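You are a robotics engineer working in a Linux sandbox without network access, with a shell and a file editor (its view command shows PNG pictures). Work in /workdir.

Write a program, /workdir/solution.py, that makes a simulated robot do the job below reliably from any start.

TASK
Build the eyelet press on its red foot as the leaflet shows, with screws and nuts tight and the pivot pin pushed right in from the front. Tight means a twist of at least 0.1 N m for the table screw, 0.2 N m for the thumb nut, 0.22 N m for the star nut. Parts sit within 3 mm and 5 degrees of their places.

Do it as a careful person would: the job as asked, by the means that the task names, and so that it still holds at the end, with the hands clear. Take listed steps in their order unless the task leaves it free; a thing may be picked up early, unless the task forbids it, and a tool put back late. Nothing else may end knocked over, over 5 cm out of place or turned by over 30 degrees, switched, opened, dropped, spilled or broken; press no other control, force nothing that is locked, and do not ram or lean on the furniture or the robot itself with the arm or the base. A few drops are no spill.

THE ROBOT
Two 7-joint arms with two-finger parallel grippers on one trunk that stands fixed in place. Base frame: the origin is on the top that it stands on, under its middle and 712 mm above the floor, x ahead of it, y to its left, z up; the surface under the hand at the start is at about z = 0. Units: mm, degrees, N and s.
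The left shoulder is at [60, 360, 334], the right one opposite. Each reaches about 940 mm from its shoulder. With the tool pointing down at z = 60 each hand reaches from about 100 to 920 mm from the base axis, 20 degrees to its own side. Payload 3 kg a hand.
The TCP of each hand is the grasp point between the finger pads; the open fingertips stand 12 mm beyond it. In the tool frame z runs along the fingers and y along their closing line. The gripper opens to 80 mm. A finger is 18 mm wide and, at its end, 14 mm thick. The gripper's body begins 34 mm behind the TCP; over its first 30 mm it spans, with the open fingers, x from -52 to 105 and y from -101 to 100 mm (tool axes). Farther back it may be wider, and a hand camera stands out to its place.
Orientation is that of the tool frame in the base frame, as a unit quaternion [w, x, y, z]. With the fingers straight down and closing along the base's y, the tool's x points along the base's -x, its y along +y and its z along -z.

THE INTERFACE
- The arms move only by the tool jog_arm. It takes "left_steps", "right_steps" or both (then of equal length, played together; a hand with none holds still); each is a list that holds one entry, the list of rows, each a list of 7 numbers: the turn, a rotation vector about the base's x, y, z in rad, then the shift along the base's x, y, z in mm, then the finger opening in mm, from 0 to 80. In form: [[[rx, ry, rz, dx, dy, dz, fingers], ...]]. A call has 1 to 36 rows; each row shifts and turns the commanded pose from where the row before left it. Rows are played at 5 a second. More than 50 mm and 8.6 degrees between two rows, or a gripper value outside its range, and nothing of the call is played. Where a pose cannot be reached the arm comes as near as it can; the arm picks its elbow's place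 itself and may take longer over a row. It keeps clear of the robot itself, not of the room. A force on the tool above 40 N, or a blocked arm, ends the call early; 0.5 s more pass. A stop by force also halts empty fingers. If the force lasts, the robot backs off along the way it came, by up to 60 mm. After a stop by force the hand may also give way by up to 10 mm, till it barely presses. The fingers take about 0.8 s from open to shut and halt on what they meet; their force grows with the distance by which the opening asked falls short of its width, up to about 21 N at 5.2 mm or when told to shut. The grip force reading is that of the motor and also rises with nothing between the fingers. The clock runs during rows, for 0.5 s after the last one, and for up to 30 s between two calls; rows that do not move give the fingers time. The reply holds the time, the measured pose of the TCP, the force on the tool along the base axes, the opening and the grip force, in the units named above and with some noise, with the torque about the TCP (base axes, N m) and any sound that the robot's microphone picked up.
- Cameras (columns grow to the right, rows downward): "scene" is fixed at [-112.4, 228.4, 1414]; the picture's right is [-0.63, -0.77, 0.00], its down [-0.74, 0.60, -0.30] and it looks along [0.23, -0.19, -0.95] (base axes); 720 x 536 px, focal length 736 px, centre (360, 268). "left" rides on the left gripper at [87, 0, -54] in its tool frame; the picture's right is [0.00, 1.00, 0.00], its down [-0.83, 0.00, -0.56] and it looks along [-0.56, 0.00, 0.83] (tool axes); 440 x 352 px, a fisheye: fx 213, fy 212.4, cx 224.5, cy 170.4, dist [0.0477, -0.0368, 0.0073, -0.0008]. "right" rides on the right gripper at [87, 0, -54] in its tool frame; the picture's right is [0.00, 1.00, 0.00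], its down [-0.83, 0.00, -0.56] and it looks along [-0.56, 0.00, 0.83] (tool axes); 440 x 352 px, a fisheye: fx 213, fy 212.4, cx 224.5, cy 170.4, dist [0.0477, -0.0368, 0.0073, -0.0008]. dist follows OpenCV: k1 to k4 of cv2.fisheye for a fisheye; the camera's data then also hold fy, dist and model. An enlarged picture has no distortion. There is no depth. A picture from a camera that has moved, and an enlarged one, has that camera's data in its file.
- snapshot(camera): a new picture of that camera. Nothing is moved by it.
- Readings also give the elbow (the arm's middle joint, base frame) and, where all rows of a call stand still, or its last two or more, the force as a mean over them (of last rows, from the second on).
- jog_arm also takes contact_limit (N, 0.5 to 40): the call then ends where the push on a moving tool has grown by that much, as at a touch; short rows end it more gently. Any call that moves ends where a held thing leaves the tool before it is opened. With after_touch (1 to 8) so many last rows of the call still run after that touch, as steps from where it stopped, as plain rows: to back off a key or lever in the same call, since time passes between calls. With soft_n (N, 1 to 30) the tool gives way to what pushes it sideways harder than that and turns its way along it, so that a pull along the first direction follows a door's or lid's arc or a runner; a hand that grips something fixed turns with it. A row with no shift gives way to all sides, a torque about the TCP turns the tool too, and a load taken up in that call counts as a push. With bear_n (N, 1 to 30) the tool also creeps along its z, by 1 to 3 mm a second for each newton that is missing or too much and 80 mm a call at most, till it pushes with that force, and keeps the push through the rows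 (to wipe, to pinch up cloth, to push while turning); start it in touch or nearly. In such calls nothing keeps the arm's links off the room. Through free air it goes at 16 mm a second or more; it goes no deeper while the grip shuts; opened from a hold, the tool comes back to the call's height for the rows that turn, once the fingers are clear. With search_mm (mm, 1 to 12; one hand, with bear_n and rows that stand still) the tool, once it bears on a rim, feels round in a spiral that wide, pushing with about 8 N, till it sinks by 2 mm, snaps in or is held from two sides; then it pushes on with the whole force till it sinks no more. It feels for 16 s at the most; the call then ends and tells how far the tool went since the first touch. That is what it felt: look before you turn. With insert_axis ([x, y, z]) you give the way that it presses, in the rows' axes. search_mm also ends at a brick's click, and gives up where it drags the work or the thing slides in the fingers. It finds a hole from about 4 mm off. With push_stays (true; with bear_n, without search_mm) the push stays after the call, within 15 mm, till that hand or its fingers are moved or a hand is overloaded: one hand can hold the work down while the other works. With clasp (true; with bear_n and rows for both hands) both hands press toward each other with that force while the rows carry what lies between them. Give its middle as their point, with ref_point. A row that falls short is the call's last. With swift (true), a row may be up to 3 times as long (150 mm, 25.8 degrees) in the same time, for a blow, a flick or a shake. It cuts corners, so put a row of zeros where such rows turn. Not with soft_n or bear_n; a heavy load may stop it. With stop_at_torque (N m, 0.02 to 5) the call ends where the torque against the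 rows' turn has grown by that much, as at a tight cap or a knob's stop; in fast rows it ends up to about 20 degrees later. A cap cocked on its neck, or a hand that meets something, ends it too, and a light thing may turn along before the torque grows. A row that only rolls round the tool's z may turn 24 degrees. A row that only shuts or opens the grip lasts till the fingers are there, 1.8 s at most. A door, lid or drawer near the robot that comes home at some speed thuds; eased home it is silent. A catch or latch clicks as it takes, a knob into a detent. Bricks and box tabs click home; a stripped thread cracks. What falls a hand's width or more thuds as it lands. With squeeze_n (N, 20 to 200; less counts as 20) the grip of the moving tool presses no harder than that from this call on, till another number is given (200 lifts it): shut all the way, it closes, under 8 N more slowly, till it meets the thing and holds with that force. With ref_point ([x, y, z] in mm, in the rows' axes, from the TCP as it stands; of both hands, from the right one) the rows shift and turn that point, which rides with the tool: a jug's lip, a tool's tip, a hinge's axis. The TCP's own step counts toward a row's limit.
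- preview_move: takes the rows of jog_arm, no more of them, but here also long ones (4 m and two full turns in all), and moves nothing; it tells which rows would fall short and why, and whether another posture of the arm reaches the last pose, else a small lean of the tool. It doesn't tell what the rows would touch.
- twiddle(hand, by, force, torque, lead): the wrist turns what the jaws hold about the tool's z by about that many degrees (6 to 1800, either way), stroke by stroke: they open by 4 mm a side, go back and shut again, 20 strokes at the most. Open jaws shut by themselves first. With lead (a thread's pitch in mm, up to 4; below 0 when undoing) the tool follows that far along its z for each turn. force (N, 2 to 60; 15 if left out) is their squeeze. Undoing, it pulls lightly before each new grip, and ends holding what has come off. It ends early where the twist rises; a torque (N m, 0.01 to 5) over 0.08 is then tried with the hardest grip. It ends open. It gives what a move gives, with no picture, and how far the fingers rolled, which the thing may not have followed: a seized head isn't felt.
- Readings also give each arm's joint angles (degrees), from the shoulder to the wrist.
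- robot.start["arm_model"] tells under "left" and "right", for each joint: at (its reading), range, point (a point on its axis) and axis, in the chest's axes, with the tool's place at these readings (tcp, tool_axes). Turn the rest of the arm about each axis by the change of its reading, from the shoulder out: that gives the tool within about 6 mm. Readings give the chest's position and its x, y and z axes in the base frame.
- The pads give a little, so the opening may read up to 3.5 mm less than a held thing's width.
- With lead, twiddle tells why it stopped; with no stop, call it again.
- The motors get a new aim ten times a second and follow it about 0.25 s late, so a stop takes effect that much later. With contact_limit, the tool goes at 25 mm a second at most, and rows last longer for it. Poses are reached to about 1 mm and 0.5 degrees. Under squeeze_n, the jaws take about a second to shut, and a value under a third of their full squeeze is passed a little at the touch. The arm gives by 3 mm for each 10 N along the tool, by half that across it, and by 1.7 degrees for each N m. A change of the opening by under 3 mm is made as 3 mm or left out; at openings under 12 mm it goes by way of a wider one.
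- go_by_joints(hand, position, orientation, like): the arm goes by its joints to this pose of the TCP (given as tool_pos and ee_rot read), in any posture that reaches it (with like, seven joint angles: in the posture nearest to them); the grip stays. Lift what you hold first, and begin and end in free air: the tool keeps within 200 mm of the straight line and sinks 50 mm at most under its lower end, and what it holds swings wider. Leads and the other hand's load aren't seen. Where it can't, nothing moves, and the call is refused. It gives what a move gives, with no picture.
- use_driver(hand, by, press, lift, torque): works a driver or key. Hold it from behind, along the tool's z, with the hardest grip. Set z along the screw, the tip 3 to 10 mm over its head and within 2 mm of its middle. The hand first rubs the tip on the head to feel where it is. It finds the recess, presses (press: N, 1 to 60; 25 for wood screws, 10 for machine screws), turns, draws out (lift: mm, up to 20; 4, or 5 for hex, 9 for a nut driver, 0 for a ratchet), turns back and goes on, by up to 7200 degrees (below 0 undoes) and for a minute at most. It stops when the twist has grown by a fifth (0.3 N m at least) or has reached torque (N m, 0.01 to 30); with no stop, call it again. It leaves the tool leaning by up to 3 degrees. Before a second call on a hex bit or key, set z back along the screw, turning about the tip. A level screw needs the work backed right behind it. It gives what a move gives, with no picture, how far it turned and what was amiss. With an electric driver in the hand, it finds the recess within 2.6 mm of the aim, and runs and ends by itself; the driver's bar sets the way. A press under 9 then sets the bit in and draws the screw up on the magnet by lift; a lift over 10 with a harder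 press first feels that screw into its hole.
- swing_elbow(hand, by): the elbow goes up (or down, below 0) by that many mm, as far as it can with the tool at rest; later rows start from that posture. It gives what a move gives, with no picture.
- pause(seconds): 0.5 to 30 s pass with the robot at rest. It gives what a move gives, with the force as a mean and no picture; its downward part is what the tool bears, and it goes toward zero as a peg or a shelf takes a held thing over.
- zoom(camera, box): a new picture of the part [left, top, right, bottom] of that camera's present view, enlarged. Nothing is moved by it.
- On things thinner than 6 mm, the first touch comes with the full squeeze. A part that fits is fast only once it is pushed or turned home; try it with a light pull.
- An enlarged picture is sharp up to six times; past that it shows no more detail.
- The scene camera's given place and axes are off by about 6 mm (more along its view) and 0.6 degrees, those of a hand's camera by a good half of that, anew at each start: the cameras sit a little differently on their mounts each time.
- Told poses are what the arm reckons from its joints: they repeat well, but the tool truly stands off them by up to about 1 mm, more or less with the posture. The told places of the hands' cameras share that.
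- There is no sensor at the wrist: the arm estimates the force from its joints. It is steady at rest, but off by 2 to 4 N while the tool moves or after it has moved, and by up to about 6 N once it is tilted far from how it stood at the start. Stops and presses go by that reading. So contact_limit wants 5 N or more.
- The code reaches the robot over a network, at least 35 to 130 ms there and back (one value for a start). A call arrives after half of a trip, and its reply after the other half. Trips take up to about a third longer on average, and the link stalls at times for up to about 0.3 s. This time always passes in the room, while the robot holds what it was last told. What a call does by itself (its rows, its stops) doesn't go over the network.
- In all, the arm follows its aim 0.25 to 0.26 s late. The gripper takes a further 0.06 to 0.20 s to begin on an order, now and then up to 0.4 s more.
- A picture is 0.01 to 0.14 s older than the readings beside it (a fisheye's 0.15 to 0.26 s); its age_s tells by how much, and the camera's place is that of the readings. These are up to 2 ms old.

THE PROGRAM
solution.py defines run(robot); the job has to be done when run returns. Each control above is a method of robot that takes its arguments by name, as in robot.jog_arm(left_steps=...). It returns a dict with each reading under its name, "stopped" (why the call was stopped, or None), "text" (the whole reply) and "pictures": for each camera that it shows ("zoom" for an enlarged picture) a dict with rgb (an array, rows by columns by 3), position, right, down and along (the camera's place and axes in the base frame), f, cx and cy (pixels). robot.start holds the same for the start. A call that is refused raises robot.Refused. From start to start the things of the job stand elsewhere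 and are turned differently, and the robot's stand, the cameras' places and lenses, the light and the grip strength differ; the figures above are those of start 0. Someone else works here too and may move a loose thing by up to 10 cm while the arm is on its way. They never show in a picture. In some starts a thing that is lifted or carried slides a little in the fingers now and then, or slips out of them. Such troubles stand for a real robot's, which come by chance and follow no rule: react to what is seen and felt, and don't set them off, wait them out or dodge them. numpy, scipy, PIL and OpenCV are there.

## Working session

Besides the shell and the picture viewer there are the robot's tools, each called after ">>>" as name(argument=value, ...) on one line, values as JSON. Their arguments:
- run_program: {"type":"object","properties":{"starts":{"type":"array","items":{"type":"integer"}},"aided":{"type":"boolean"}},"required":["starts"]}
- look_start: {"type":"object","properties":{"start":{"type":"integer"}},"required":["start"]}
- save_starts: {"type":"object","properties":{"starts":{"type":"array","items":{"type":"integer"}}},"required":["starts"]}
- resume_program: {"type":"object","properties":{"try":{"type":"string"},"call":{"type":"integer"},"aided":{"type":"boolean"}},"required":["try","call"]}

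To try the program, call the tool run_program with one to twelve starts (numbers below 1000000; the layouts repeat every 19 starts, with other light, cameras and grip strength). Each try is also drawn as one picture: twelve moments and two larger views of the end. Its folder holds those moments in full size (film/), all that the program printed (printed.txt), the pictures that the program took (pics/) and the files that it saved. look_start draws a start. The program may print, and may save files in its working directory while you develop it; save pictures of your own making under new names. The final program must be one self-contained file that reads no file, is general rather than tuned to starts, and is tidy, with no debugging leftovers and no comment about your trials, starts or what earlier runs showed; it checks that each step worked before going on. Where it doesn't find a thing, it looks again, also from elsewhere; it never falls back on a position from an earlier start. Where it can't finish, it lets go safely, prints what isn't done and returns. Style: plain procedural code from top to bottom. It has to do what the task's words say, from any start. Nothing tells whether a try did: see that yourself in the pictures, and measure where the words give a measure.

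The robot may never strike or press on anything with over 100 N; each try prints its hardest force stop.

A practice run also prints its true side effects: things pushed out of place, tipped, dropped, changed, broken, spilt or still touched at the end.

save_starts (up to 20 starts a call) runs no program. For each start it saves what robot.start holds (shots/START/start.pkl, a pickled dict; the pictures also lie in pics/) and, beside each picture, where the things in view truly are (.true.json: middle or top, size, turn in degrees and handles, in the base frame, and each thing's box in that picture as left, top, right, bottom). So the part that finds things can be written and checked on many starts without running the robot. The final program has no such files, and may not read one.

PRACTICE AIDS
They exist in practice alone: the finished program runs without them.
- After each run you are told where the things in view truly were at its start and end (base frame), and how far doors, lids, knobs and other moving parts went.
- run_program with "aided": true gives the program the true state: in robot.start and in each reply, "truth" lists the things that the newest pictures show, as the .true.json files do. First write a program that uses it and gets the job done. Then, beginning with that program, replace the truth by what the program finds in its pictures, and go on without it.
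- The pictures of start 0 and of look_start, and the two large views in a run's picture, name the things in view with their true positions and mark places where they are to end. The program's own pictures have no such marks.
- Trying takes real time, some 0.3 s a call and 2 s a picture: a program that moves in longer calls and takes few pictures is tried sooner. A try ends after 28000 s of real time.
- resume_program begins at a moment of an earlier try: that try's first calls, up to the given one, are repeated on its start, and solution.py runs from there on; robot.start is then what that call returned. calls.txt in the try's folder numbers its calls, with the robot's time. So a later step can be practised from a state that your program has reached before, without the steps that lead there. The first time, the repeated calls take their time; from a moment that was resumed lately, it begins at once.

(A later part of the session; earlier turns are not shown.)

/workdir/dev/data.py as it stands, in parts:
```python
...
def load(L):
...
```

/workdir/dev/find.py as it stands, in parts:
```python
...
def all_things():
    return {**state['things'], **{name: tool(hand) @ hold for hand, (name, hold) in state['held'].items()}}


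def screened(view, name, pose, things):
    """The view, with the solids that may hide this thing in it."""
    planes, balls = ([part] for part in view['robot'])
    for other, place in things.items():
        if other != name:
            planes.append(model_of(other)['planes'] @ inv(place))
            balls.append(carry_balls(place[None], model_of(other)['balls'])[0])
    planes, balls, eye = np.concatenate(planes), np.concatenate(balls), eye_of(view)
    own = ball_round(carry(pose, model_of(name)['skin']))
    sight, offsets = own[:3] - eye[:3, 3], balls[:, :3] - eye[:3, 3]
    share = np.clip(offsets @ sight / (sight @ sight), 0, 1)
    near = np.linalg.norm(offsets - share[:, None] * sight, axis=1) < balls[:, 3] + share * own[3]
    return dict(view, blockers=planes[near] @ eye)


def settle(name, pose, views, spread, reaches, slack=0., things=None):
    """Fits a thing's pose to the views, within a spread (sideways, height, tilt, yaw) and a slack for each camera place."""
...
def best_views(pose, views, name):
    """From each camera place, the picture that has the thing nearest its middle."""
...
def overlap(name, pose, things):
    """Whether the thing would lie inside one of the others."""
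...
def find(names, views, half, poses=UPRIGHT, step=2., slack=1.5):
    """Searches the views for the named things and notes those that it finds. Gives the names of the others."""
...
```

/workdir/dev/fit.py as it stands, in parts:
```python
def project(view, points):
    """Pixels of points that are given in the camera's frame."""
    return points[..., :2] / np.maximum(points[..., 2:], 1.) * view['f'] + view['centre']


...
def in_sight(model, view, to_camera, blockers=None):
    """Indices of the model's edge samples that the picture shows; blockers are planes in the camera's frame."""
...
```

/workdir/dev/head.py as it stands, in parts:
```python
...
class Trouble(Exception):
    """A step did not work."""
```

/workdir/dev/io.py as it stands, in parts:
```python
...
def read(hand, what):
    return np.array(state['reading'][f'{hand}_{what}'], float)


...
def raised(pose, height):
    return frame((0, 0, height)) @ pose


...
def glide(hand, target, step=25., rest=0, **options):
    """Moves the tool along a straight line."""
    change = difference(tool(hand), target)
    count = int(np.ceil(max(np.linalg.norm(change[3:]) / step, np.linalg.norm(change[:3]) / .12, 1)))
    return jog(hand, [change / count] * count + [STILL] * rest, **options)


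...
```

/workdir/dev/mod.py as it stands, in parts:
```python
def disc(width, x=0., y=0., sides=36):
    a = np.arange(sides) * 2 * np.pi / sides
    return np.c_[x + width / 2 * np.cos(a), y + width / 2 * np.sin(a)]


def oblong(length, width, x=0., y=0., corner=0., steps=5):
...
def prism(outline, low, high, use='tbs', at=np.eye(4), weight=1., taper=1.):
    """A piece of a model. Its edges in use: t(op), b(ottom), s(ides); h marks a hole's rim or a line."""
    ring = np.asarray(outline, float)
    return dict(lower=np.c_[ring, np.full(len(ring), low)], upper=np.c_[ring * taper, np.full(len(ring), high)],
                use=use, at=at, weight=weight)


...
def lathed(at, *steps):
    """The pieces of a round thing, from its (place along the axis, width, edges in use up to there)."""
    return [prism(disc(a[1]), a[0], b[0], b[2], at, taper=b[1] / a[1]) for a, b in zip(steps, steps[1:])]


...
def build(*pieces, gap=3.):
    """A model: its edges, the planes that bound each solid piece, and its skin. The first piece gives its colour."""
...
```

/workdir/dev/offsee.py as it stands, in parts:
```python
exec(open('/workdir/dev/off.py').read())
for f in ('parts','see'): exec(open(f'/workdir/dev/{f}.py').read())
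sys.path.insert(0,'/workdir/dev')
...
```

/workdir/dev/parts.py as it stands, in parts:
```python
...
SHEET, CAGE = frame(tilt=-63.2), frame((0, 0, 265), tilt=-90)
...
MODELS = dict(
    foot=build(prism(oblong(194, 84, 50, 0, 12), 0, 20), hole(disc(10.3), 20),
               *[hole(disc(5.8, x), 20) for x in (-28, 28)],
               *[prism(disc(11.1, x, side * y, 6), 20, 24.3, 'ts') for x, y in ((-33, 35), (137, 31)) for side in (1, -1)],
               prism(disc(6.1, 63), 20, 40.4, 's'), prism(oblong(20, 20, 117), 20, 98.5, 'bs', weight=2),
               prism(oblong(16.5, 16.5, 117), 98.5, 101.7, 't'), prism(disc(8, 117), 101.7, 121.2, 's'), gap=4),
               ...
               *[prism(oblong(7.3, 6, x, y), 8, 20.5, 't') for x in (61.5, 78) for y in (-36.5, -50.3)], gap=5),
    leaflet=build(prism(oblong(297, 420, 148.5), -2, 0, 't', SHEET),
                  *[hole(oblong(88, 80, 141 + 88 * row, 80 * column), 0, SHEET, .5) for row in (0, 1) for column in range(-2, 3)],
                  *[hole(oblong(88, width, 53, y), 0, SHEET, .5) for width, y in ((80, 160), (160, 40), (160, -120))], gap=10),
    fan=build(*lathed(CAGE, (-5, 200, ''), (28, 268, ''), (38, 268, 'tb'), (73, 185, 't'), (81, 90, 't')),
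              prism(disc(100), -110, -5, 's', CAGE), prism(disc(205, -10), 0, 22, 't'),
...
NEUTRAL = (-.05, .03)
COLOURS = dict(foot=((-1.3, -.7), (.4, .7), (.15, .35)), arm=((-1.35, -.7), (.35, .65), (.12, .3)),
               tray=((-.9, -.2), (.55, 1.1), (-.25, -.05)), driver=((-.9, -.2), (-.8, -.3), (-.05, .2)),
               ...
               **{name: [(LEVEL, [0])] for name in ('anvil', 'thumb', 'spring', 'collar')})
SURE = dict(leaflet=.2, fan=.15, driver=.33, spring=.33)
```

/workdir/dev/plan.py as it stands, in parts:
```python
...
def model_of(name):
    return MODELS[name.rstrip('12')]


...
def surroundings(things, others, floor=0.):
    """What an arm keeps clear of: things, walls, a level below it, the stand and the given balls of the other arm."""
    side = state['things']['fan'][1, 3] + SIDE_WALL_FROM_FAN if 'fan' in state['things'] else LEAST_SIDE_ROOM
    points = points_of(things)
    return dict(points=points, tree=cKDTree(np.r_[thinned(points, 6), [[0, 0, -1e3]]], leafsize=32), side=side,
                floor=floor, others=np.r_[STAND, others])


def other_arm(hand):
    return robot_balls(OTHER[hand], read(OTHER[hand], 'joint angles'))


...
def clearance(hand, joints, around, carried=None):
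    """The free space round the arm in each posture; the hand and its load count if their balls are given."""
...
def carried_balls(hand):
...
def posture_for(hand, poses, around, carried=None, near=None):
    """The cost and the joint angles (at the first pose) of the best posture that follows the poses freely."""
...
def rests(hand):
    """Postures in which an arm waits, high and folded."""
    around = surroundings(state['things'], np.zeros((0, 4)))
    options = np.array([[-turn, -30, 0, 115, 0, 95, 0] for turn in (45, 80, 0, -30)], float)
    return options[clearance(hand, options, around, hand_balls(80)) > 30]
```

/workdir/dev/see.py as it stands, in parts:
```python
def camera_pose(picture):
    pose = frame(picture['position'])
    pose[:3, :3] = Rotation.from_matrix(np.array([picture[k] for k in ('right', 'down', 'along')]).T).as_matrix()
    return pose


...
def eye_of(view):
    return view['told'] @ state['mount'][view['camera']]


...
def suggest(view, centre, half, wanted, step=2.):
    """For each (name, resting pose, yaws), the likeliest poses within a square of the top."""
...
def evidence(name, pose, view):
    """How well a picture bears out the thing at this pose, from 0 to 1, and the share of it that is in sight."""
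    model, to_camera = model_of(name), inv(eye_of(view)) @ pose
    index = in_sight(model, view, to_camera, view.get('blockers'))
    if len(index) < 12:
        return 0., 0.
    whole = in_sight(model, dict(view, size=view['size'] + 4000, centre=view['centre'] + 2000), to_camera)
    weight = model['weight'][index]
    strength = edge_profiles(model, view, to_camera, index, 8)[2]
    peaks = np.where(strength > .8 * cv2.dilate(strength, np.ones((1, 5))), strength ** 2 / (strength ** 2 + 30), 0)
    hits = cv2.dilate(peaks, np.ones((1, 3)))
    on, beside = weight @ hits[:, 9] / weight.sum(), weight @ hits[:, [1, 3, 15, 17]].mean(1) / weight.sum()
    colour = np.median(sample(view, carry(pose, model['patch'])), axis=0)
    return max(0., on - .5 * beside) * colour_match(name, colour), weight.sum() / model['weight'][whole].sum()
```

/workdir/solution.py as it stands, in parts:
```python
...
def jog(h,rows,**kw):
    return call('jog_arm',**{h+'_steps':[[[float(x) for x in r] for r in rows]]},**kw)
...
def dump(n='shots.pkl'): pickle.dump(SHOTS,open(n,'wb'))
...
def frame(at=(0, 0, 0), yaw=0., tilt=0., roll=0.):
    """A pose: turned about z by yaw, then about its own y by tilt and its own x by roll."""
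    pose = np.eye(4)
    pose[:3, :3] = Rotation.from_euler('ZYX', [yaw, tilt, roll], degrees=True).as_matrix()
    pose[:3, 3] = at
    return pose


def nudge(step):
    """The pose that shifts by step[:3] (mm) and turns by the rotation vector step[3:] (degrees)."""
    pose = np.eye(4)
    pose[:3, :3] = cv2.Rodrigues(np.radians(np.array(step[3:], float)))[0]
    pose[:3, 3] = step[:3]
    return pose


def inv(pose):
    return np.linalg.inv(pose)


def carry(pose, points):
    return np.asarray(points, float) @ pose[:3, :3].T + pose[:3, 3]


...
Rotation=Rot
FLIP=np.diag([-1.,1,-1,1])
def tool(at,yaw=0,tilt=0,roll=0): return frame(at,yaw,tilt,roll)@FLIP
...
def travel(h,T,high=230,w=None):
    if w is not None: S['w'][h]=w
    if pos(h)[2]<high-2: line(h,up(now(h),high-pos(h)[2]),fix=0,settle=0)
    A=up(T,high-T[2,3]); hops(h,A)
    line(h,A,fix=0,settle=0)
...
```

```bash
cd /workdir; python - <<'E'
s=open('dev/parts.py').read()
s=s.replace("leaflet=build(prism(oblong(297, 420, 148.5), -2, 0, 't', SHEET),","leaflet=build(prism(oblong(54, 123, 46, -134, 7), -1, 0, 't', SHEET, 2), prism(oblong(297, 420, 148.5), -2, 0, 't', SHEET),")
s=s.replace("fan=build(*lathed(CAGE,","fan=build(prism(disc(40, 10, -75), 40, 42, '', CAGE),\n              *lathed(CAGE,")
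s=s.replace("COLOURS = dict(","COLOURS = dict(leaflet=((-1.3, -.4), (.15, .7), (.02, .3)), fan=((-.7, .2), (-.7, -.15), (-.2, .05)),\n               ")
s=s.replace("SURE = dict(leaflet=.2, fan=.15,","SURE = dict(leaflet=.28, fan=.28,")
open('dev/parts.py','w').write(s)
s=open('dev/find.py').read()
s=s.replace("""    near = np.linalg.norm(offsets - share[:, None] * sight, axis=1) < balls[:, 3] + share * own[3]
""","""    near = np.linalg.norm(offsets - share[:, None] * sight, axis=1) < balls[:, 3] + share * own[3]
    near &= (balls[:, 2] < 700) | (np.linalg.norm(offsets, axis=1) > balls[:, 3] + 70)
""")
open('dev/find.py','w').write(s)
E
cat > dev/survey.py <<'E'
LOOSE = ['tray', 'driver', 'table', 'anvil', 'guide', 'thumb', 'tube', 'arm', 'spring', 'collar', 'star', 'lever']
TRAY_PLACES = dict(screw1=frame((-73.2, 52, 8)), screw2=frame((-30, 52, 8)), ram=frame((72.1, 52, 8)), pin=frame((69.75, -56, 20)))
CELLS = [np.array([x, y, 0.]) for x in (110, 330, 550) for y in range(-770, 700, 220)]
HIGH = 425.


def begin(robot):
    state.update(robot=robot, reading=dict(robot.start), things={}, held={}, lens={}, mount={}, homes={}, placed=[],
                 opening=dict(left=80., right=80.), chance=np.random.default_rng(0))
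    for camera in (*HANDS, 'scene'):
        picture = ask('snapshot', camera=camera)['pictures'][camera]
        place = inv(tool(camera) if camera in HANDS else np.eye(4)) @ camera_pose(picture)
        state['lens'][camera], state['mount'][camera] = dict(picture, place=place), np.eye(4)
    for hand in HANDS:
        glide(hand, raised(tool(hand), 520 - tool(hand)[2, 3]))


def visit(hand, pose, floor=100.):
    """Takes the tool to a pose in free air, if it can get there."""
    around = surroundings(state['things'], other_arm(hand), floor)
    joints = posture_for(hand, [pose], around, carried_balls(hand), read(hand, 'joint angles'))[1]
    if joints is None or clearance(hand, joints[None], around, carried_balls(hand))[0] < 15:
        return False
    travel(hand, joints, floor)
    jog(hand, [STILL] * 2)
    return True


def park(hand, floor=100.):
    options = rests(hand)
    if np.abs(options - read(hand, 'joint angles')).max(1).min() > 12:
        travel(hand, options[0], floor)


def overview(camera):
    """Pictures of the top from where the camera is: close ones for the parts and wide ones for the tall things."""
    eye = ((tool(camera) if camera in HANDS else np.eye(4)) @ state['lens'][camera]['place'])[:3, 3]
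    close = [look(camera, cell, 185) for cell in CELLS if np.linalg.norm((cell - eye)[:2]) < .8 * eye[2]]
    wide = [look(camera, (480, y, 130), 400) for y in (-150, 300)]
    return [view for view in close if view], [view for view in wide if view]


def survey(turn=0):
    """Pictures of the whole top from high above; each turn takes them from other places."""
    floor = 100. if 'fan' in state['things'] and 'leaflet' in state['things'] else HIGH
    taken = []
    for hand in HANDS:
        park(hand, floor)
    taken.append(overview('scene'))
    for hand, places in (('left', (290, 20)), ('right', (-190, -480))):
        for y in places:
            x, tilt = ((340, 20), (250, 12), (430, 28))[turn % 3]
            if visit(hand, frame((x, y + (0, -90, 90)[turn % 3], 520), 0, tilt) @ FLIP, floor):
                taken.append(overview(hand))
        park(hand, floor)
    return sum((close for close, _ in taken), []), sum((wide for _, wide in taken), [])


def calibrate(camera, views, loose):
    """Fits the camera's mount, and within the given looseness the foot's place, to pictures of the foot."""
    views = [screened(view, 'foot', state['things']['foot'], all_things()) for view in views]
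    stops = np.unique([np.round(view['told'][:3, 3]) for view in views], axis=0, return_inverse=True)[1].ravel()
    foot, mount = state['things']['foot'], state['mount'][camera]

    def placed(x):
        return [inv(view['told'] @ mount @ nudge(x[:6])) @ nudge([*x[9 + 3 * stop:12 + 3 * stop], 0, 0, 0]) @ foot
                @ nudge([x[6], x[7], 0, 0, 0, x[8]]) for view, stop in zip(views, stops)]
    x = fit(MODELS['foot'], views, placed, np.r_[6, 6, 8, .6, .6, .6, loose, loose, loose / 3, np.full(3 * stops.max() + 3, .2)],
            (30, 24, 16, 10, 6, 4, 3, 2, 2))
    state['mount'][camera], state['things']['foot'] = mount @ nudge(x[:6]), foot @ nudge([x[6], x[7], 0, 0, 0, x[8]])
    return np.mean([evidence('foot', state['things']['foot'], view)[0] for view in views])


def calibrate_hand(hand):
    park(OTHER[hand])
    views, foot = [], state['things']['foot']
    for turn, height in ((0, 170), (90, 250), (180, 170), (270, 250)):
        for more, higher in ((0, 0), (30, 0), (-30, 0), (0, 90), (45, 90), (-45, 90)):
            if visit(hand, foot @ frame((40, -10, height + higher), turn + more) @ FLIP):
                views += [look(hand, carry(foot, (x, 0, 20)), 75) for x in (0, 100)]
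                break
    views = [view for view in views if view]
    if len(views) < 4 or calibrate(hand, views, 8) < .3:
        raise Trouble(f'the {hand} camera could not be set by the foot')


def take_stock():
    """Finds everything on the top and sets the cameras by the foot."""
    close, wide, missing = [], [], ['foot', 'leaflet', 'fan']
    for turn in range(3):
        if missing:
            more_close, more_wide = survey(turn)
            close, wide = close + more_close, wide + more_wide
            missing = (find([name for name in missing if name == 'foot'], more_close, 120, slack=7)
                       + find([name for name in missing if name != 'foot'], wide, 330, step=6, slack=7))
    if missing:
        raise Trouble('not found: ' + ', '.join(missing))
    for hand in HANDS:
        calibrate_hand(hand)
    calibrate('scene', best_views(state['things']['foot'], [view for view in close if view['camera'] == 'scene'], 'foot'), .01)
    for name in ('leaflet', 'fan'):
        state['things'][name] = settle(name, state['things'][name], wide, (10, .1, .01, 3), (8, 5, 3, 2), 1.5)[0]
    missing = find(LOOSE, close, 120)
    for turn in (1, 2):
        if missing:
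            missing = find(missing, survey(turn)[0], 120)
    if missing:
        raise Trouble('not found: ' + ', '.join(missing))
    state['things'].update({name: state['things']['tray'] @ place for name, place in TRAY_PLACES.items()})
E
cat > dev/debug.py <<'E'


# ---- development only ----
import pickle, time, functools, traceback
np.set_printoptions(precision=2, suppress=True, linewidth=170)
LOG = open('log.txt', 'w'); VIEWS = []; T0 = time.time(); CALLS = [0]
def log(*a): print('[%d %.0fs]' % (CALLS[0], state.get('reading', {}).get('clock', 0)), *a, file=LOG, flush=True)
def pp(T): return '(%.1f %.1f %.1f | %.1f %.1f %.1f)' % (*T[:3, 3], *Rotation.from_matrix(T[:3, :3]).as_euler('ZYX', degrees=True))
def short(a):
    if isinstance(a, np.ndarray): return pp(a) if a.shape == (4, 4) else str(a) if a.size < 9 else '<arr>'
    if isinstance(a, (list, tuple)): return '[' + ' '.join(short(x) for x in a) + ']' if len(a) < 9 else '<%d>' % len(a)
    if isinstance(a, dict): return '<view>' if 'tone' in a else '{' + ' '.join(f'{k}={short(v)}' for k, v in a.items()) + '}' if len(a) < 9 and 'tree' not in a else '<dict>'
    return '%.2f' % a if isinstance(a, float) else str(a)
def traced(*names):
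    for n in names:
        def wrap(f):
            @functools.wraps(f)
            def g(*a, **k):
                t = time.process_time()
                try: r = f(*a, **k)
                except Exception as e: log(f.__name__, *map(short, a), 'RAISED', repr(e)); raise
                log(f.__name__, *map(short, a), short(k) if k else '', '->', short(r), 'cpu %.1f' % (time.process_time() - t)); return r
            return g
        globals()[n] = wrap(globals()[n])
_ask, _make_view, _look = ask, make_view, look
def ask(control, **k):
    try: r = _ask(control, **k)
    except state['robot'].Refused as e: log('REFUSED', control, str(e)[:200]); raise
    CALLS[0] += 1
    if r.get('stopped'): log('stopped', control, r['stopped'][:150])
    return r
def make_view(camera, picture): return dict(_make_view(camera, picture), rgb=picture['rgb'])
def look(*a):
    v = _look(*a)
    if v:
        v['n'] = len(VIEWS); w = {k: x for k, x in v.items() if k not in ('tone', 'rgb')}
        VIEWS.append(dict(w, jpg=cv2.imencode('.webp', v['rgb'], [cv2.IMWRITE_WEBP_QUALITY, 97])[1], call=CALLS[0]))
    return v
def snapshot_state():
    s = {k: v for k, v in state.items() if k not in ('robot', 'reading', 'lens')}
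    s['lens'] = {c: {k: v for k, v in l.items() if k != 'rgb'} | dict(shape=l['rgb'].shape) for c, l in state['lens'].items()}
    return pickle.loads(pickle.dumps(s))
MARKS = []
def mark(tag): MARKS.append((tag, CALLS[0], snapshot_state())); log('MARK', tag)
def finish():
    mark('end'); pickle.dump(dict(views=VIEWS, marks=MARKS), open('dump.pkl', 'wb'))
    log('real %.0f cpu %.0f' % (time.time() - T0, time.process_time()))
E
cat > dev/t1.py <<'E'
traced('find', 'calibrate', 'visit', 'park')
def run(robot):
    try:
        begin(robot); take_stock()
    except Exception: log(traceback.format_exc()); print('FAILED')
    for n, T in state['things'].items(): log(n, pp(T))
    for n, T in state['mount'].items(): log(n, pp(T))
    finish()
E
cat > mk.sh <<'E'
#!/bin/bash
# usage: mk.sh extra...   (modules appended after the final ones)
cd /workdir/dev
out=/workdir/solution.py; : > $out
first=1
for m in head geo kin mod parts fit see body io plan find survey grasp job "$@"; do
  [ -f $m.py ] || continue
  [ $first = 1 ] || printf '\n\n' >> $out
  first=0; cat $m.py >> $out
done
python -c "exec(open('$out').read(),{'open':lambda *a:None})" && wc -l $out
E
chmod +x mk.sh; ./mk.sh debug t1
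```

```text
1048 /workdir/solution.py
```

>>> run_program(starts=[0,36], aided=true)

```text
start 0: the program ran to its end; ended at 91 s after 134 calls; force stops 0; side effects: none; picture: runs/017_start0/film.png
truly, at the start (base frame, mm): press table middle [210.0, 265.0, 4.0], turned 10.0 degrees; eyelet anvil middle [362.0, -200.0, 17.0], turned 131.0 degrees; edge guide middle [218.0, 109.0, 9.0], turned 87.0 degrees; spacer tube middle [340.0, 147.0, 30.0], turned 178.0 degrees; press arm middle [91.0, 177.0, 39.0], turned 126.0 degrees; clamp collar middle [397.0, 121.0, 4.0], turned -113.0 degrees; return spring middle [450.0, 143.0, 13.0], turned 111.0 degrees; press ram middle [413.0, -403.0, 52.0], turned -84.0 degrees; press lever middle [306.0, -518.0, 11.0], turned 23.0 degrees; pivot pin middle [317.0, -410.0, 20.0], turned -84.0 degrees; table screw middle [399.0, -258.0, 19.0], turned -84.0 degrees; table screw middle [403.0, -301.0, 19.0], turned -84.0 degrees; thumb nut middle [187.0, -267.0, 8.0], turned -87.0 degrees; star nut middle [186.0, -352.0, 8.0], turned -65.0 degrees; desk fan plug middle [685.0, 130.0, 160.0], turned -90.0 degrees; desk fan vanes middle [414.0, 344.0, 265.0], turned to 0.0 degrees (shut 0.0, open 180.0)
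truly, at the end (base frame, mm): press table middle [210.0, 265.0, 4.0], turned 10.0 degrees; eyelet anvil middle [362.0, -200.0, 17.0], turned 131.0 degrees; edge guide middle [218.0, 109.0, 9.0], turned 87.0 degrees; spacer tube middle [340.0, 147.0, 30.0], turned 178.0 degrees; press arm middle [91.0, 177.0, 39.0], turned 126.0 degrees; clamp collar middle [397.0, 121.0, 4.0], turned -113.0 degrees; return spring middle [450.0, 143.0, 13.0], turned 111.0 degrees; press ram middle [413.0, -403.0, 52.0], turned -84.0 degrees; press lever middle [306.0, -518.0, 11.0], turned 23.0 degrees; pivot pin middle [317.0, -410.0, 20.0], turned -84.0 degrees; table screw middle [399.0, -258.0, 19.0], turned -84.0 degrees; table screw middle [403.0, -301.0, 19.0], turned -84.0 degrees; thumb nut middle [187.0, -267.0, 8.0], turned -87.0 degrees; star nut middle [186.0, -352.0, 8.0], turned -65.0 degrees; cross screwdriver middle [202.0, -129.0, 15.0], turned -94.0 degrees; leaflet middle [571.0, -147.0, 133.0], turned -94.0 degrees
truly, parts that move: desk fan vanes turns from 0 (shut) to 180 (open) degrees: 0 at the start, 0 to 0 on the way, 0 at the end

start 36: the program ran to its end; ended at 94 s after 135 calls; force stops 0; side effects: none; picture: runs/017_start36/film.png
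truly, at the start (base frame, mm): press table middle [241.0, -116.0, 4.0], turned -55.0 degrees; eyelet anvil middle [498.0, -593.0, 17.0], turned -86.0 degrees; edge guide middle [504.0, -76.0, 9.0], turned -111.0 degrees; spacer tube middle [268.0, 25.0, 30.0], turned 171.0 degrees; press arm middle [399.0, -79.0, 39.0], turned -90.0 degrees; clamp collar middle [81.0, -5.0, 4.0], turned -20.0 degrees; return spring middle [147.0, -3.0, 13.0], turned -71.0 degrees; press ram middle [413.0, -630.0, 52.0], turned -88.0 degrees; pivot pin middle [317.0, -631.0, 20.0], turned -88.0 degrees; table screw middle [409.0, -485.0, 19.0], turned -88.0 degrees; table screw middle [410.0, -528.0, 19.0], turned -88.0 degrees; thumb nut middle [316.0, -424.0, 8.0], turned -76.0 degrees; star nut middle [160.0, -457.0, 8.0], turned -54.0 degrees; desk fan plug middle [685.0, -70.0, 160.0], turned -90.0 degrees; desk fan vanes middle [414.0, 144.0, 265.0], turned to 0.0 degrees (shut 0.0, open 180.0); leaflet middle [573.0, -338.0, 133.0], turned -89.0 degrees
truly, at the end (base frame, mm): press table middle [241.0, -116.0, 4.0], turned -55.0 degrees; eyelet anvil middle [498.0, -593.0, 17.0], turned -86.0 degrees; edge guide middle [504.0, -76.0, 9.0], turned -111.0 degrees; spacer tube middle [268.0, 25.0, 30.0], turned 171.0 degrees; press arm middle [399.0, -79.0, 39.0], turned -90.0 degrees; clamp collar middle [81.0, -5.0, 4.0], turned -20.0 degrees; return spring middle [147.0, -3.0, 13.0], turned -71.0 degrees; press ram middle [413.0, -630.0, 52.0], turned -88.0 degrees; press lever middle [47.0, -617.0, 11.0], turned 46.0 degrees; pivot pin middle [317.0, -631.0, 20.0], turned -88.0 degrees; table screw middle [409.0, -485.0, 19.0], turned -88.0 degrees; table screw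 middle [410.0, -528.0, 19.0], turned -88.0 degrees; thumb nut middle [316.0, -424.0, 8.0], turned -76.0 degrees; star nut middle [160.0, -457.0, 8.0], turned -54.0 degrees; cross screwdriver middle [196.0, -301.0, 15.0], turned -83.0 degrees; leaflet middle [573.0, -338.0, 133.0], turned -89.0 degrees
truly, parts that move: desk fan vanes turns from 0 (shut) to 180 (open) degrees: 0 at the start, 0 to 0 on the way, 0 at the end
```

```bash
cd /workdir; cut -c1-200 runs/017_start0/log.txt; tail -26 runs/017_start36/log.txt | cut -c1-200; du -sh runs/017_start0; df -h . | tail -1
```

```text
[6 6s] park left 425.00  -> None cpu 0.0
[7 9s] park right 425.00  -> None cpu 0.0
[31 14s] visit left (340.0 290.0 520.0 | 180.0 -20.0 180.0) 425.00  -> True cpu 0.0
[46 19s] visit left (340.0 20.0 520.0 | 180.0 -20.0 180.0) 425.00  -> True cpu 0.0
[61 22s] park left 425.00  -> None cpu 0.0
[64 27s] visit right (340.0 -190.0 520.0 | 180.0 -20.0 180.0) 425.00  -> True cpu 0.0
[80 32s] visit right (340.0 -480.0 520.0 | 180.0 -20.0 180.0) 425.00  -> True cpu 0.0
[95 36s] park right 425.00  -> None cpu 0.0
[95 36s] find [foot] <67> 120 {slack=7} -> [] cpu 7.1
[95 36s] find [leaflet fan] <10> 330 {step=6 slack=7} -> [] cpu 2.5
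[95 36s] park right  -> None cpu 0.0
[98 50s] visit left (324.6 -73.6 168.4 | 90.2 -0.0 180.0)  -> True cpu 0.0
[103 55s] visit left (324.6 -73.6 248.4 | -179.8 0.0 180.0)  -> True cpu 0.0
[108 63s] visit left (324.6 -73.6 168.4 | -89.8 0.0 -180.0)  -> True cpu 0.0
[112 67s] visit left (324.6 -73.6 248.4 | 0.2 -0.0 -180.0)  -> True cpu 0.0
[114 67s] calibrate left [<view> <view> <view> <view> <view> <view> <view> <view>] 8  -> 0.69 cpu 0.2
[116 73s] park left  -> None cpu 0.0
[119 78s] visit right (324.1 -75.0 168.4 | 90.2 -0.0 180.0)  -> True cpu 0.0
[124 83s] visit right (324.1 -75.0 248.4 | -179.8 0.0 180.0)  -> True cpu 0.0
[128 87s] visit right (324.1 -75.0 168.4 | -89.8 0.0 -180.0)  -> True cpu 0.0
[132 91s] visit right (324.1 -75.0 248.4 | 0.2 -0.0 -180.0)  -> True cpu 0.0
[134 91s] calibrate right [<view> <view> <view> <view> <view> <view> <view> <view>] 8  -> 0.70 cpu 0.2
[134 91s] calibrate scene [<view>] 0.01  -> 0.64 cpu 0.0
[134 91s] find <12> <67> 120  -> [] cpu 28.2
[134 91s] foot (333.2 -35.1 -1.6 | -89.5 0.0 0.0)
[134 91s] leaflet (481.6 -136.9 -0.6 | -5.0 0.0 -0.0)
[134 91s] fan (451.0 348.3 -0.3 | 9.5 -0.0 -0.0)
[134 91s] star (186.5 -352.0 -0.7 | -2.6 -0.0 0.0)
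[134 91s] table (208.4 265.2 0.9 | 10.3 -0.0 -0.0)
[134 91s] collar (395.2 121.7 0.6 | 0.0 0.0 -0.0)
[134 91s] tube (338.3 148.0 0.6 | -2.2 0.0 0.0)
[134 91s] thumb (186.9 -267.2 -1.0 | 0.0 0.0 -0.0)
[134 91s] anvil (361.2 -198.3 0.7 | 0.0 -0.0 -0.0)
[134 91s] guide (216.5 109.6 0.1 | 87.2 -0.0 0.0)
[134 91s] lever (360.9 -493.4 11.7 | 23.7 -1.7 0.1)
[134 91s] driver (200.8 -128.9 12.5 | -94.6 2.2 -0.1)
[134 91s] tray (354.1 -334.9 0.4 | -84.3 0.0 0.0)
[134 91s] arm (123.2 128.9 0.1 | 125.9 -0.0 0.0)
[134 91s] spring (447.7 144.0 0.2 | -0.0 -0.0 -0.0)
[134 91s] screw1 (398.5 -256.9 8.4 | -84.3 0.0 0.0)
[134 91s] screw2 (402.8 -299.8 8.4 | -84.3 0.0 0.0)
[134 91s] ram (413.0 -401.4 8.4 | -84.3 0.0 0.0)
[134 91s] pin (305.3 -409.9 20.4 | -84.3 0.0 0.0)
[134 91s] left (2.2 -0.9 0.4 | -0.1 -0.0 0.1)
[134 91s] right (-1.2 2.0 -4.8 | -0.0 -0.1 0.2)
[134 91s] scene (1.0 2.1 -4.2 | -0.6 -0.1 -0.3)
[134 91s] MARK end
[134 91s] real 119 cpu 44
[135 94s] calibrate scene [<view>] 0.01  -> 0.27 cpu 0.0
[135 94s] find <12> <66> 120  -> [] cpu 25.8
[135 94s] foot (333.7 -234.8 -1.1 | -89.9 -0.0 0.0)
[135 94s] leaflet (486.6 -330.2 -0.8 | 0.4 0.0 0.0)
[135 94s] fan (447.5 139.7 -0.8 | 6.0 -0.0 -0.0)
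[135 94s] star (161.0 -457.1 -0.4 | 2.4 0.0 0.0)
[135 94s] tube (267.0 25.1 0.7 | 82.0 -0.0 0.0)
[135 94s] table (240.0 -116.0 0.5 | 125.3 -0.0 0.0)
[135 94s] guide (503.1 -74.5 -1.7 | -110.7 0.0 -0.0)
[135 94s] tray (359.0 -559.9 0.1 | -88.3 0.0 0.0)
[135 94s] thumb (315.9 -422.6 0.6 | 0.0 -0.0 0.0)
[135 94s] anvil (497.4 -590.8 -1.0 | 0.0 0.0 0.0)
[135 94s] collar (79.6 -5.2 -0.1 | -0.1 0.0 0.0)
[135 94s] arm (398.2 -19.4 -1.3 | -90.0 -0.0 0.0)
[135 94s] spring (148.8 0.0 0.4 | 0.0 -0.0 -0.0)
[135 94s] lever (531.5 -128.9 11.6 | 177.7 -1.4 0.0)
[135 94s] driver (197.6 -301.3 11.9 | -83.4 2.8 -0.1)
[135 94s] screw1 (408.7 -485.2 8.1 | -88.3 0.0 0.0)
[135 94s] screw2 (410.0 -528.3 8.1 | -88.3 0.0 0.0)
[135 94s] ram (413.1 -630.4 8.1 | -88.3 0.0 0.0)
[135 94s] pin (305.1 -631.3 20.1 | -88.3 0.0 0.0)
[135 94s] left (0.1 2.7 -2.3 | 0.1 0.2 -0.1)
[135 94s] right (3.4 2.9 2.1 | -0.0 0.1 0.2)
[135 94s] scene (1.6 -2.4 0.8 | 0.0 0.3 0.4)
[135 94s] MARK end
[135 94s] real 118 cpu 40
52M	runs/017_start0
/dev/vda        252G  2.6G   79G   4% /
```

```bash
cd /workdir; cat > dev/offl.py <<'E'
# offline: loads all final modules; restore(run, mark) sets state from a dump
import pickle,time,sys,glob,os
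for f in 'head geo kin mod parts fit see body io plan find survey grasp job'.split():
    if os.path.exists(f'/workdir/dev/{f}.py'): exec(compile(open(f'/workdir/dev/{f}.py').read(),f+'.py','exec'))
np.set_printoptions(precision=2,suppress=True,linewidth=170)
def pp(T): return '(%.1f %.1f %.1f | %.1f %.1f %.1f)' % (*T[:3, 3], *Rotation.from_matrix(T[:3, :3]).as_euler('ZYX', degrees=True))
def dumpof(run): return pickle.load(open(glob.glob(f'/workdir/runs/*{run}/dump.pkl')[-1] if '_' not in str(run) else f'/workdir/runs/{run}/dump.pkl','rb'))
def restore(d,mark=-1):
    m=d['marks'][mark] if isinstance(mark,int) else [x for x in d['marks'] if x[0]==mark][-1]
    state.clear();state.update(pickle.loads(pickle.dumps(m[2])));state.setdefault('reading',{})
def vw(w):
    rgb=cv2.imdecode(w['jpg'],1);t=w['told']
    v=make_view(w['camera'],dict(rgb=rgb,position=t[:3,3],right=t[:3,0],down=t[:3,1],along=t[:3,2],f=w['f'],cx=w['centre'][0],cy=w['centre'][1]))
    return dict(w,tone=v['tone'],rgb=rgb)
def overlay(v,items=(),k=1,things=None):
    im=cv2.resize((255*(v['rgb']/255.)**.7).astype(np.uint8)[:,:,::-1],None,fx=k,fy=k,interpolation=cv2.INTER_CUBIC)
    for n,T in items:
        w=screened(v,n,T,things if things is not None else dict(items));m=model_of(n);to=inv(eye_of(v))@T
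        for u in project(v,carry(to,m['points'][in_sight(m,w,to,w['blockers'])])): cv2.circle(im,tuple(int(a) for a in (u*k-.5)*16),10,(0,255,0),-1,cv2.LINE_AA,4)
    cv2.putText(im,'%s %s'%(v['camera'],v.get('n')),(im.shape[1]//2-40,14),0,.5,(255,0,255),1)
    return im
def sheet(ims,out='tmp/a.png',cols=4,size=440):
    ims=[cv2.resize(i[:,(i.shape[1]-i.shape[0])//2:][:,:i.shape[0]],(size,size),interpolation=cv2.INTER_AREA) for i in ims]
    while len(ims)%cols: ims.append(ims[0]*0)
    cv2.imwrite(out,np.vstack([np.hstack(ims[i:i+cols]) for i in range(0,len(ims),cols)]))
E
cat > tmp/t.py <<'E'
exec(open('dev/offl.py').read())
d=dumpof('017_start36');restore(d);V=[vw(w) for w in d['views']];close=[v for v in V if v['aim'][2]==0]
T=frame([47,-617,11],46,-1.3)@frame([59,0,0]);F=state['things']['lever']
ims=[]
for P in (T,F):
    vs=best_views(P,close,'lever');r=settle('lever',P,vs,(4,4,2,4),(10,6,4,2),1.5);print(pp(r[0]),r[1:],[(v['n'],np.round(evidence('lever',r[0],screened(v,'lever',r[0],state['things'])),2)) for v in vs])
    ims+=[overlay(v,[('lever',r[0])],things=state['things']) for v in vs]
sheet(ims)
E
python tmp/t.py
```

```text
(89.1 -574.5 12.7 | 45.6 -2.3 0.9) (np.float64(0.6591079465255091), np.float64(2.238806604462355)) [(34, array([0.03, 0.48])), (1, array([0., 0.])), (63, array([0.76, 1.  ])), (48, array([0.73, 1.  ]))]
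(531.0 -128.3 11.2 | 177.6 -1.4 -0.1) (np.float64(0.3859127213916412), np.float64(0.7598347225994512)) [(16, array([0., 0.])), (73, array([0., 0.])), (43, array([0.41, 0.87])), (58, array([0., 0.]))]
```

View /workdir/tmp/a.png

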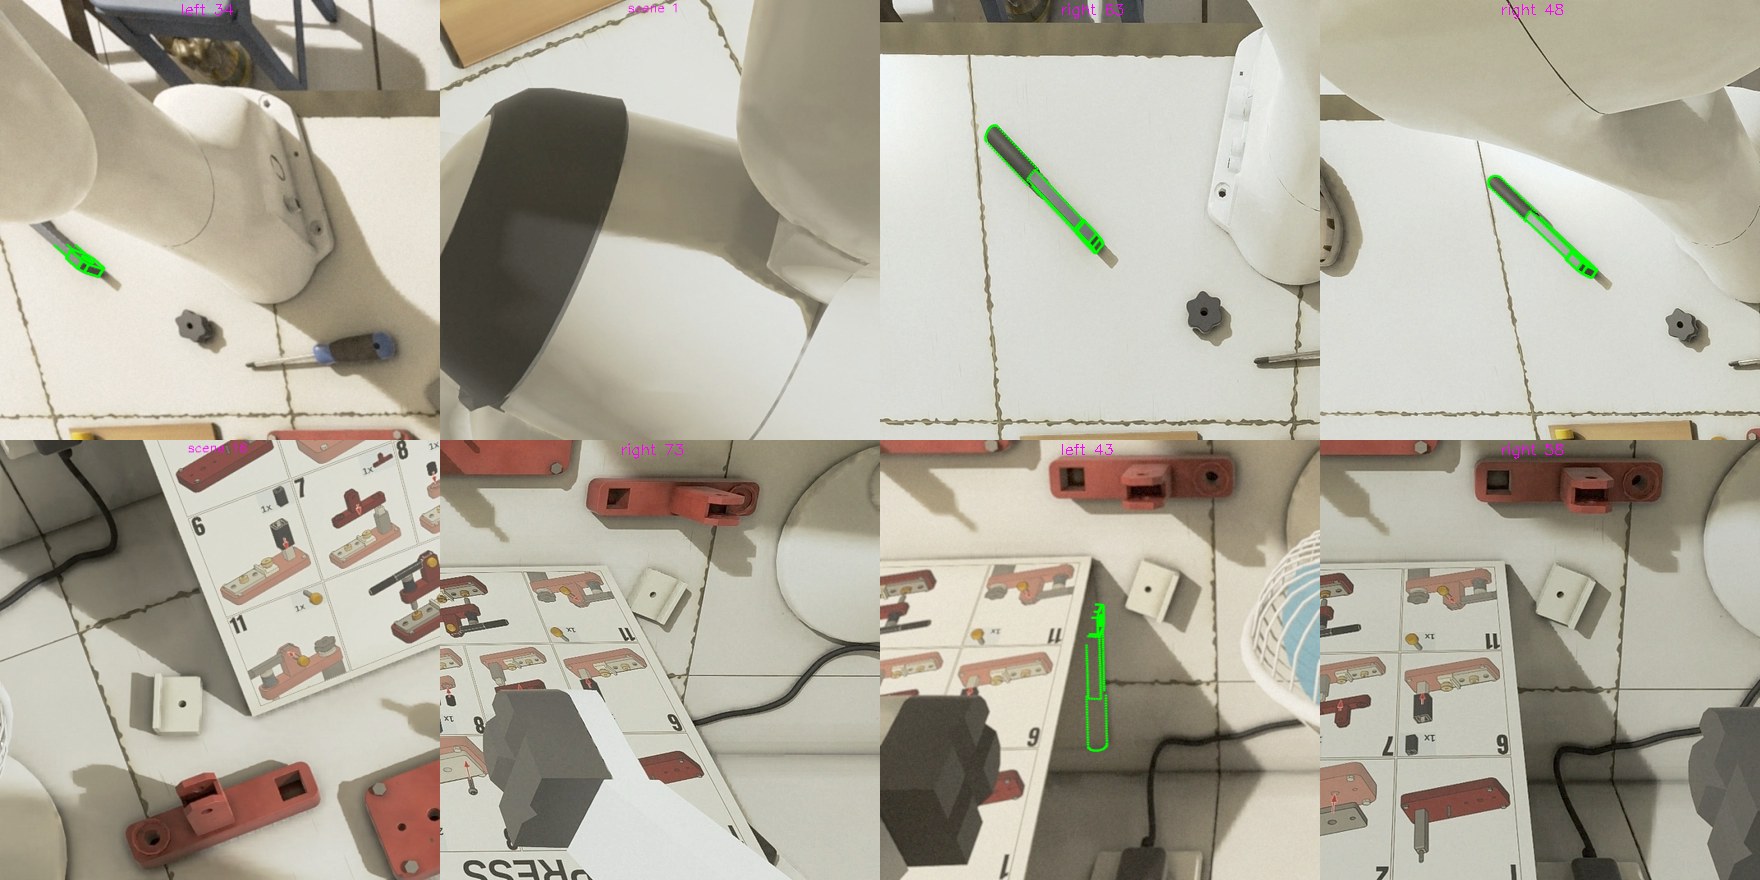

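```bash
cd /workdir; cat > tmp/t.py <<'E'
exec(open('dev/offl.py').read())
d=dumpof('017_start36');restore(d);V=[vw(w) for w in d['views']];close=[v for v in V if v['aim'][2]==0]
G=[(g[0],v['n'],g[2]) for v in close for g in suggest(v,v['aim'],120,[('lever',*UPRIGHT['lever'][0])])]
for g in sorted(G,key=lambda g:-g[0])[:26]: print('%.2f'%g[0],g[1],pp(g[2]),overlap('lever',g[2],{k:v for k,v in state['things'].items() if k in('foot','leaflet','fan')}))
E
python tmp/t.py
```

```text
0.46 16 (553.5 -133.8 12.3 | 180.0 -1.3 0.0) False
0.44 16 (531.5 -133.8 12.3 | 180.0 -1.3 0.0) False
0.44 43 (553.7 -152.4 12.3 | 164.0 -1.3 0.0) False
0.43 43 (748.3 -205.6 12.3 | -16.0 -1.3 0.0) False
0.43 43 (734.3 -201.6 12.3 | -16.0 -1.3 0.0) False
0.42 43 (513.7 -142.4 12.3 | 164.0 -1.3 0.0) False
0.41 58 (606.2 -120.8 12.3 | 4.0 -1.3 0.0) False
0.40 16 (517.5 -133.8 12.3 | 180.0 -1.3 0.0) False
0.40 58 (541.5 -215.8 12.3 | 180.0 -1.3 0.0) False
0.40 2 (144.9 -370.7 12.3 | 132.0 -1.3 0.0) False
0.39 40 (276.5 112.4 12.3 | 92.0 -1.3 -0.0) False
0.39 15 (636.1 -418.4 12.3 | -12.0 -1.3 0.0) False
0.39 26 (280.0 120.4 12.3 | 88.0 -1.3 0.0) False
0.39 57 (752.0 -480.6 12.3 | -20.0 -1.3 0.0) False
0.39 2 (132.9 -356.7 12.3 | 132.0 -1.3 0.0) False
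0.39 58 (557.5 -215.8 12.3 | 180.0 -1.3 0.0) False
0.39 72 (752.5 -444.2 12.3 | 0.0 -1.3 0.0) False
0.39 15 (652.1 -422.4 12.3 | -12.0 -1.3 0.0) False
0.38 58 (618.2 -118.8 12.3 | 4.0 -1.3 0.0) False
0.37 16 (628.5 -134.2 12.3 | 0.0 -1.3 0.0) False
0.37 26 (276.5 156.4 12.3 | 92.0 -1.3 -0.0) False
0.37 57 (762.0 -484.6 12.3 | -20.0 -1.3 0.0) False
0.37 63 (110.8 -554.2 12.3 | 44.0 -1.3 0.0) False
0.36 1 (146.9 -372.7 12.3 | 132.0 -1.3 0.0) False
0.36 40 (274.5 136.4 12.3 | 92.0 -1.3 -0.0) False
0.36 2 (222.4 -450.1 12.3 | -44.0 -1.3 -0.0) False
```

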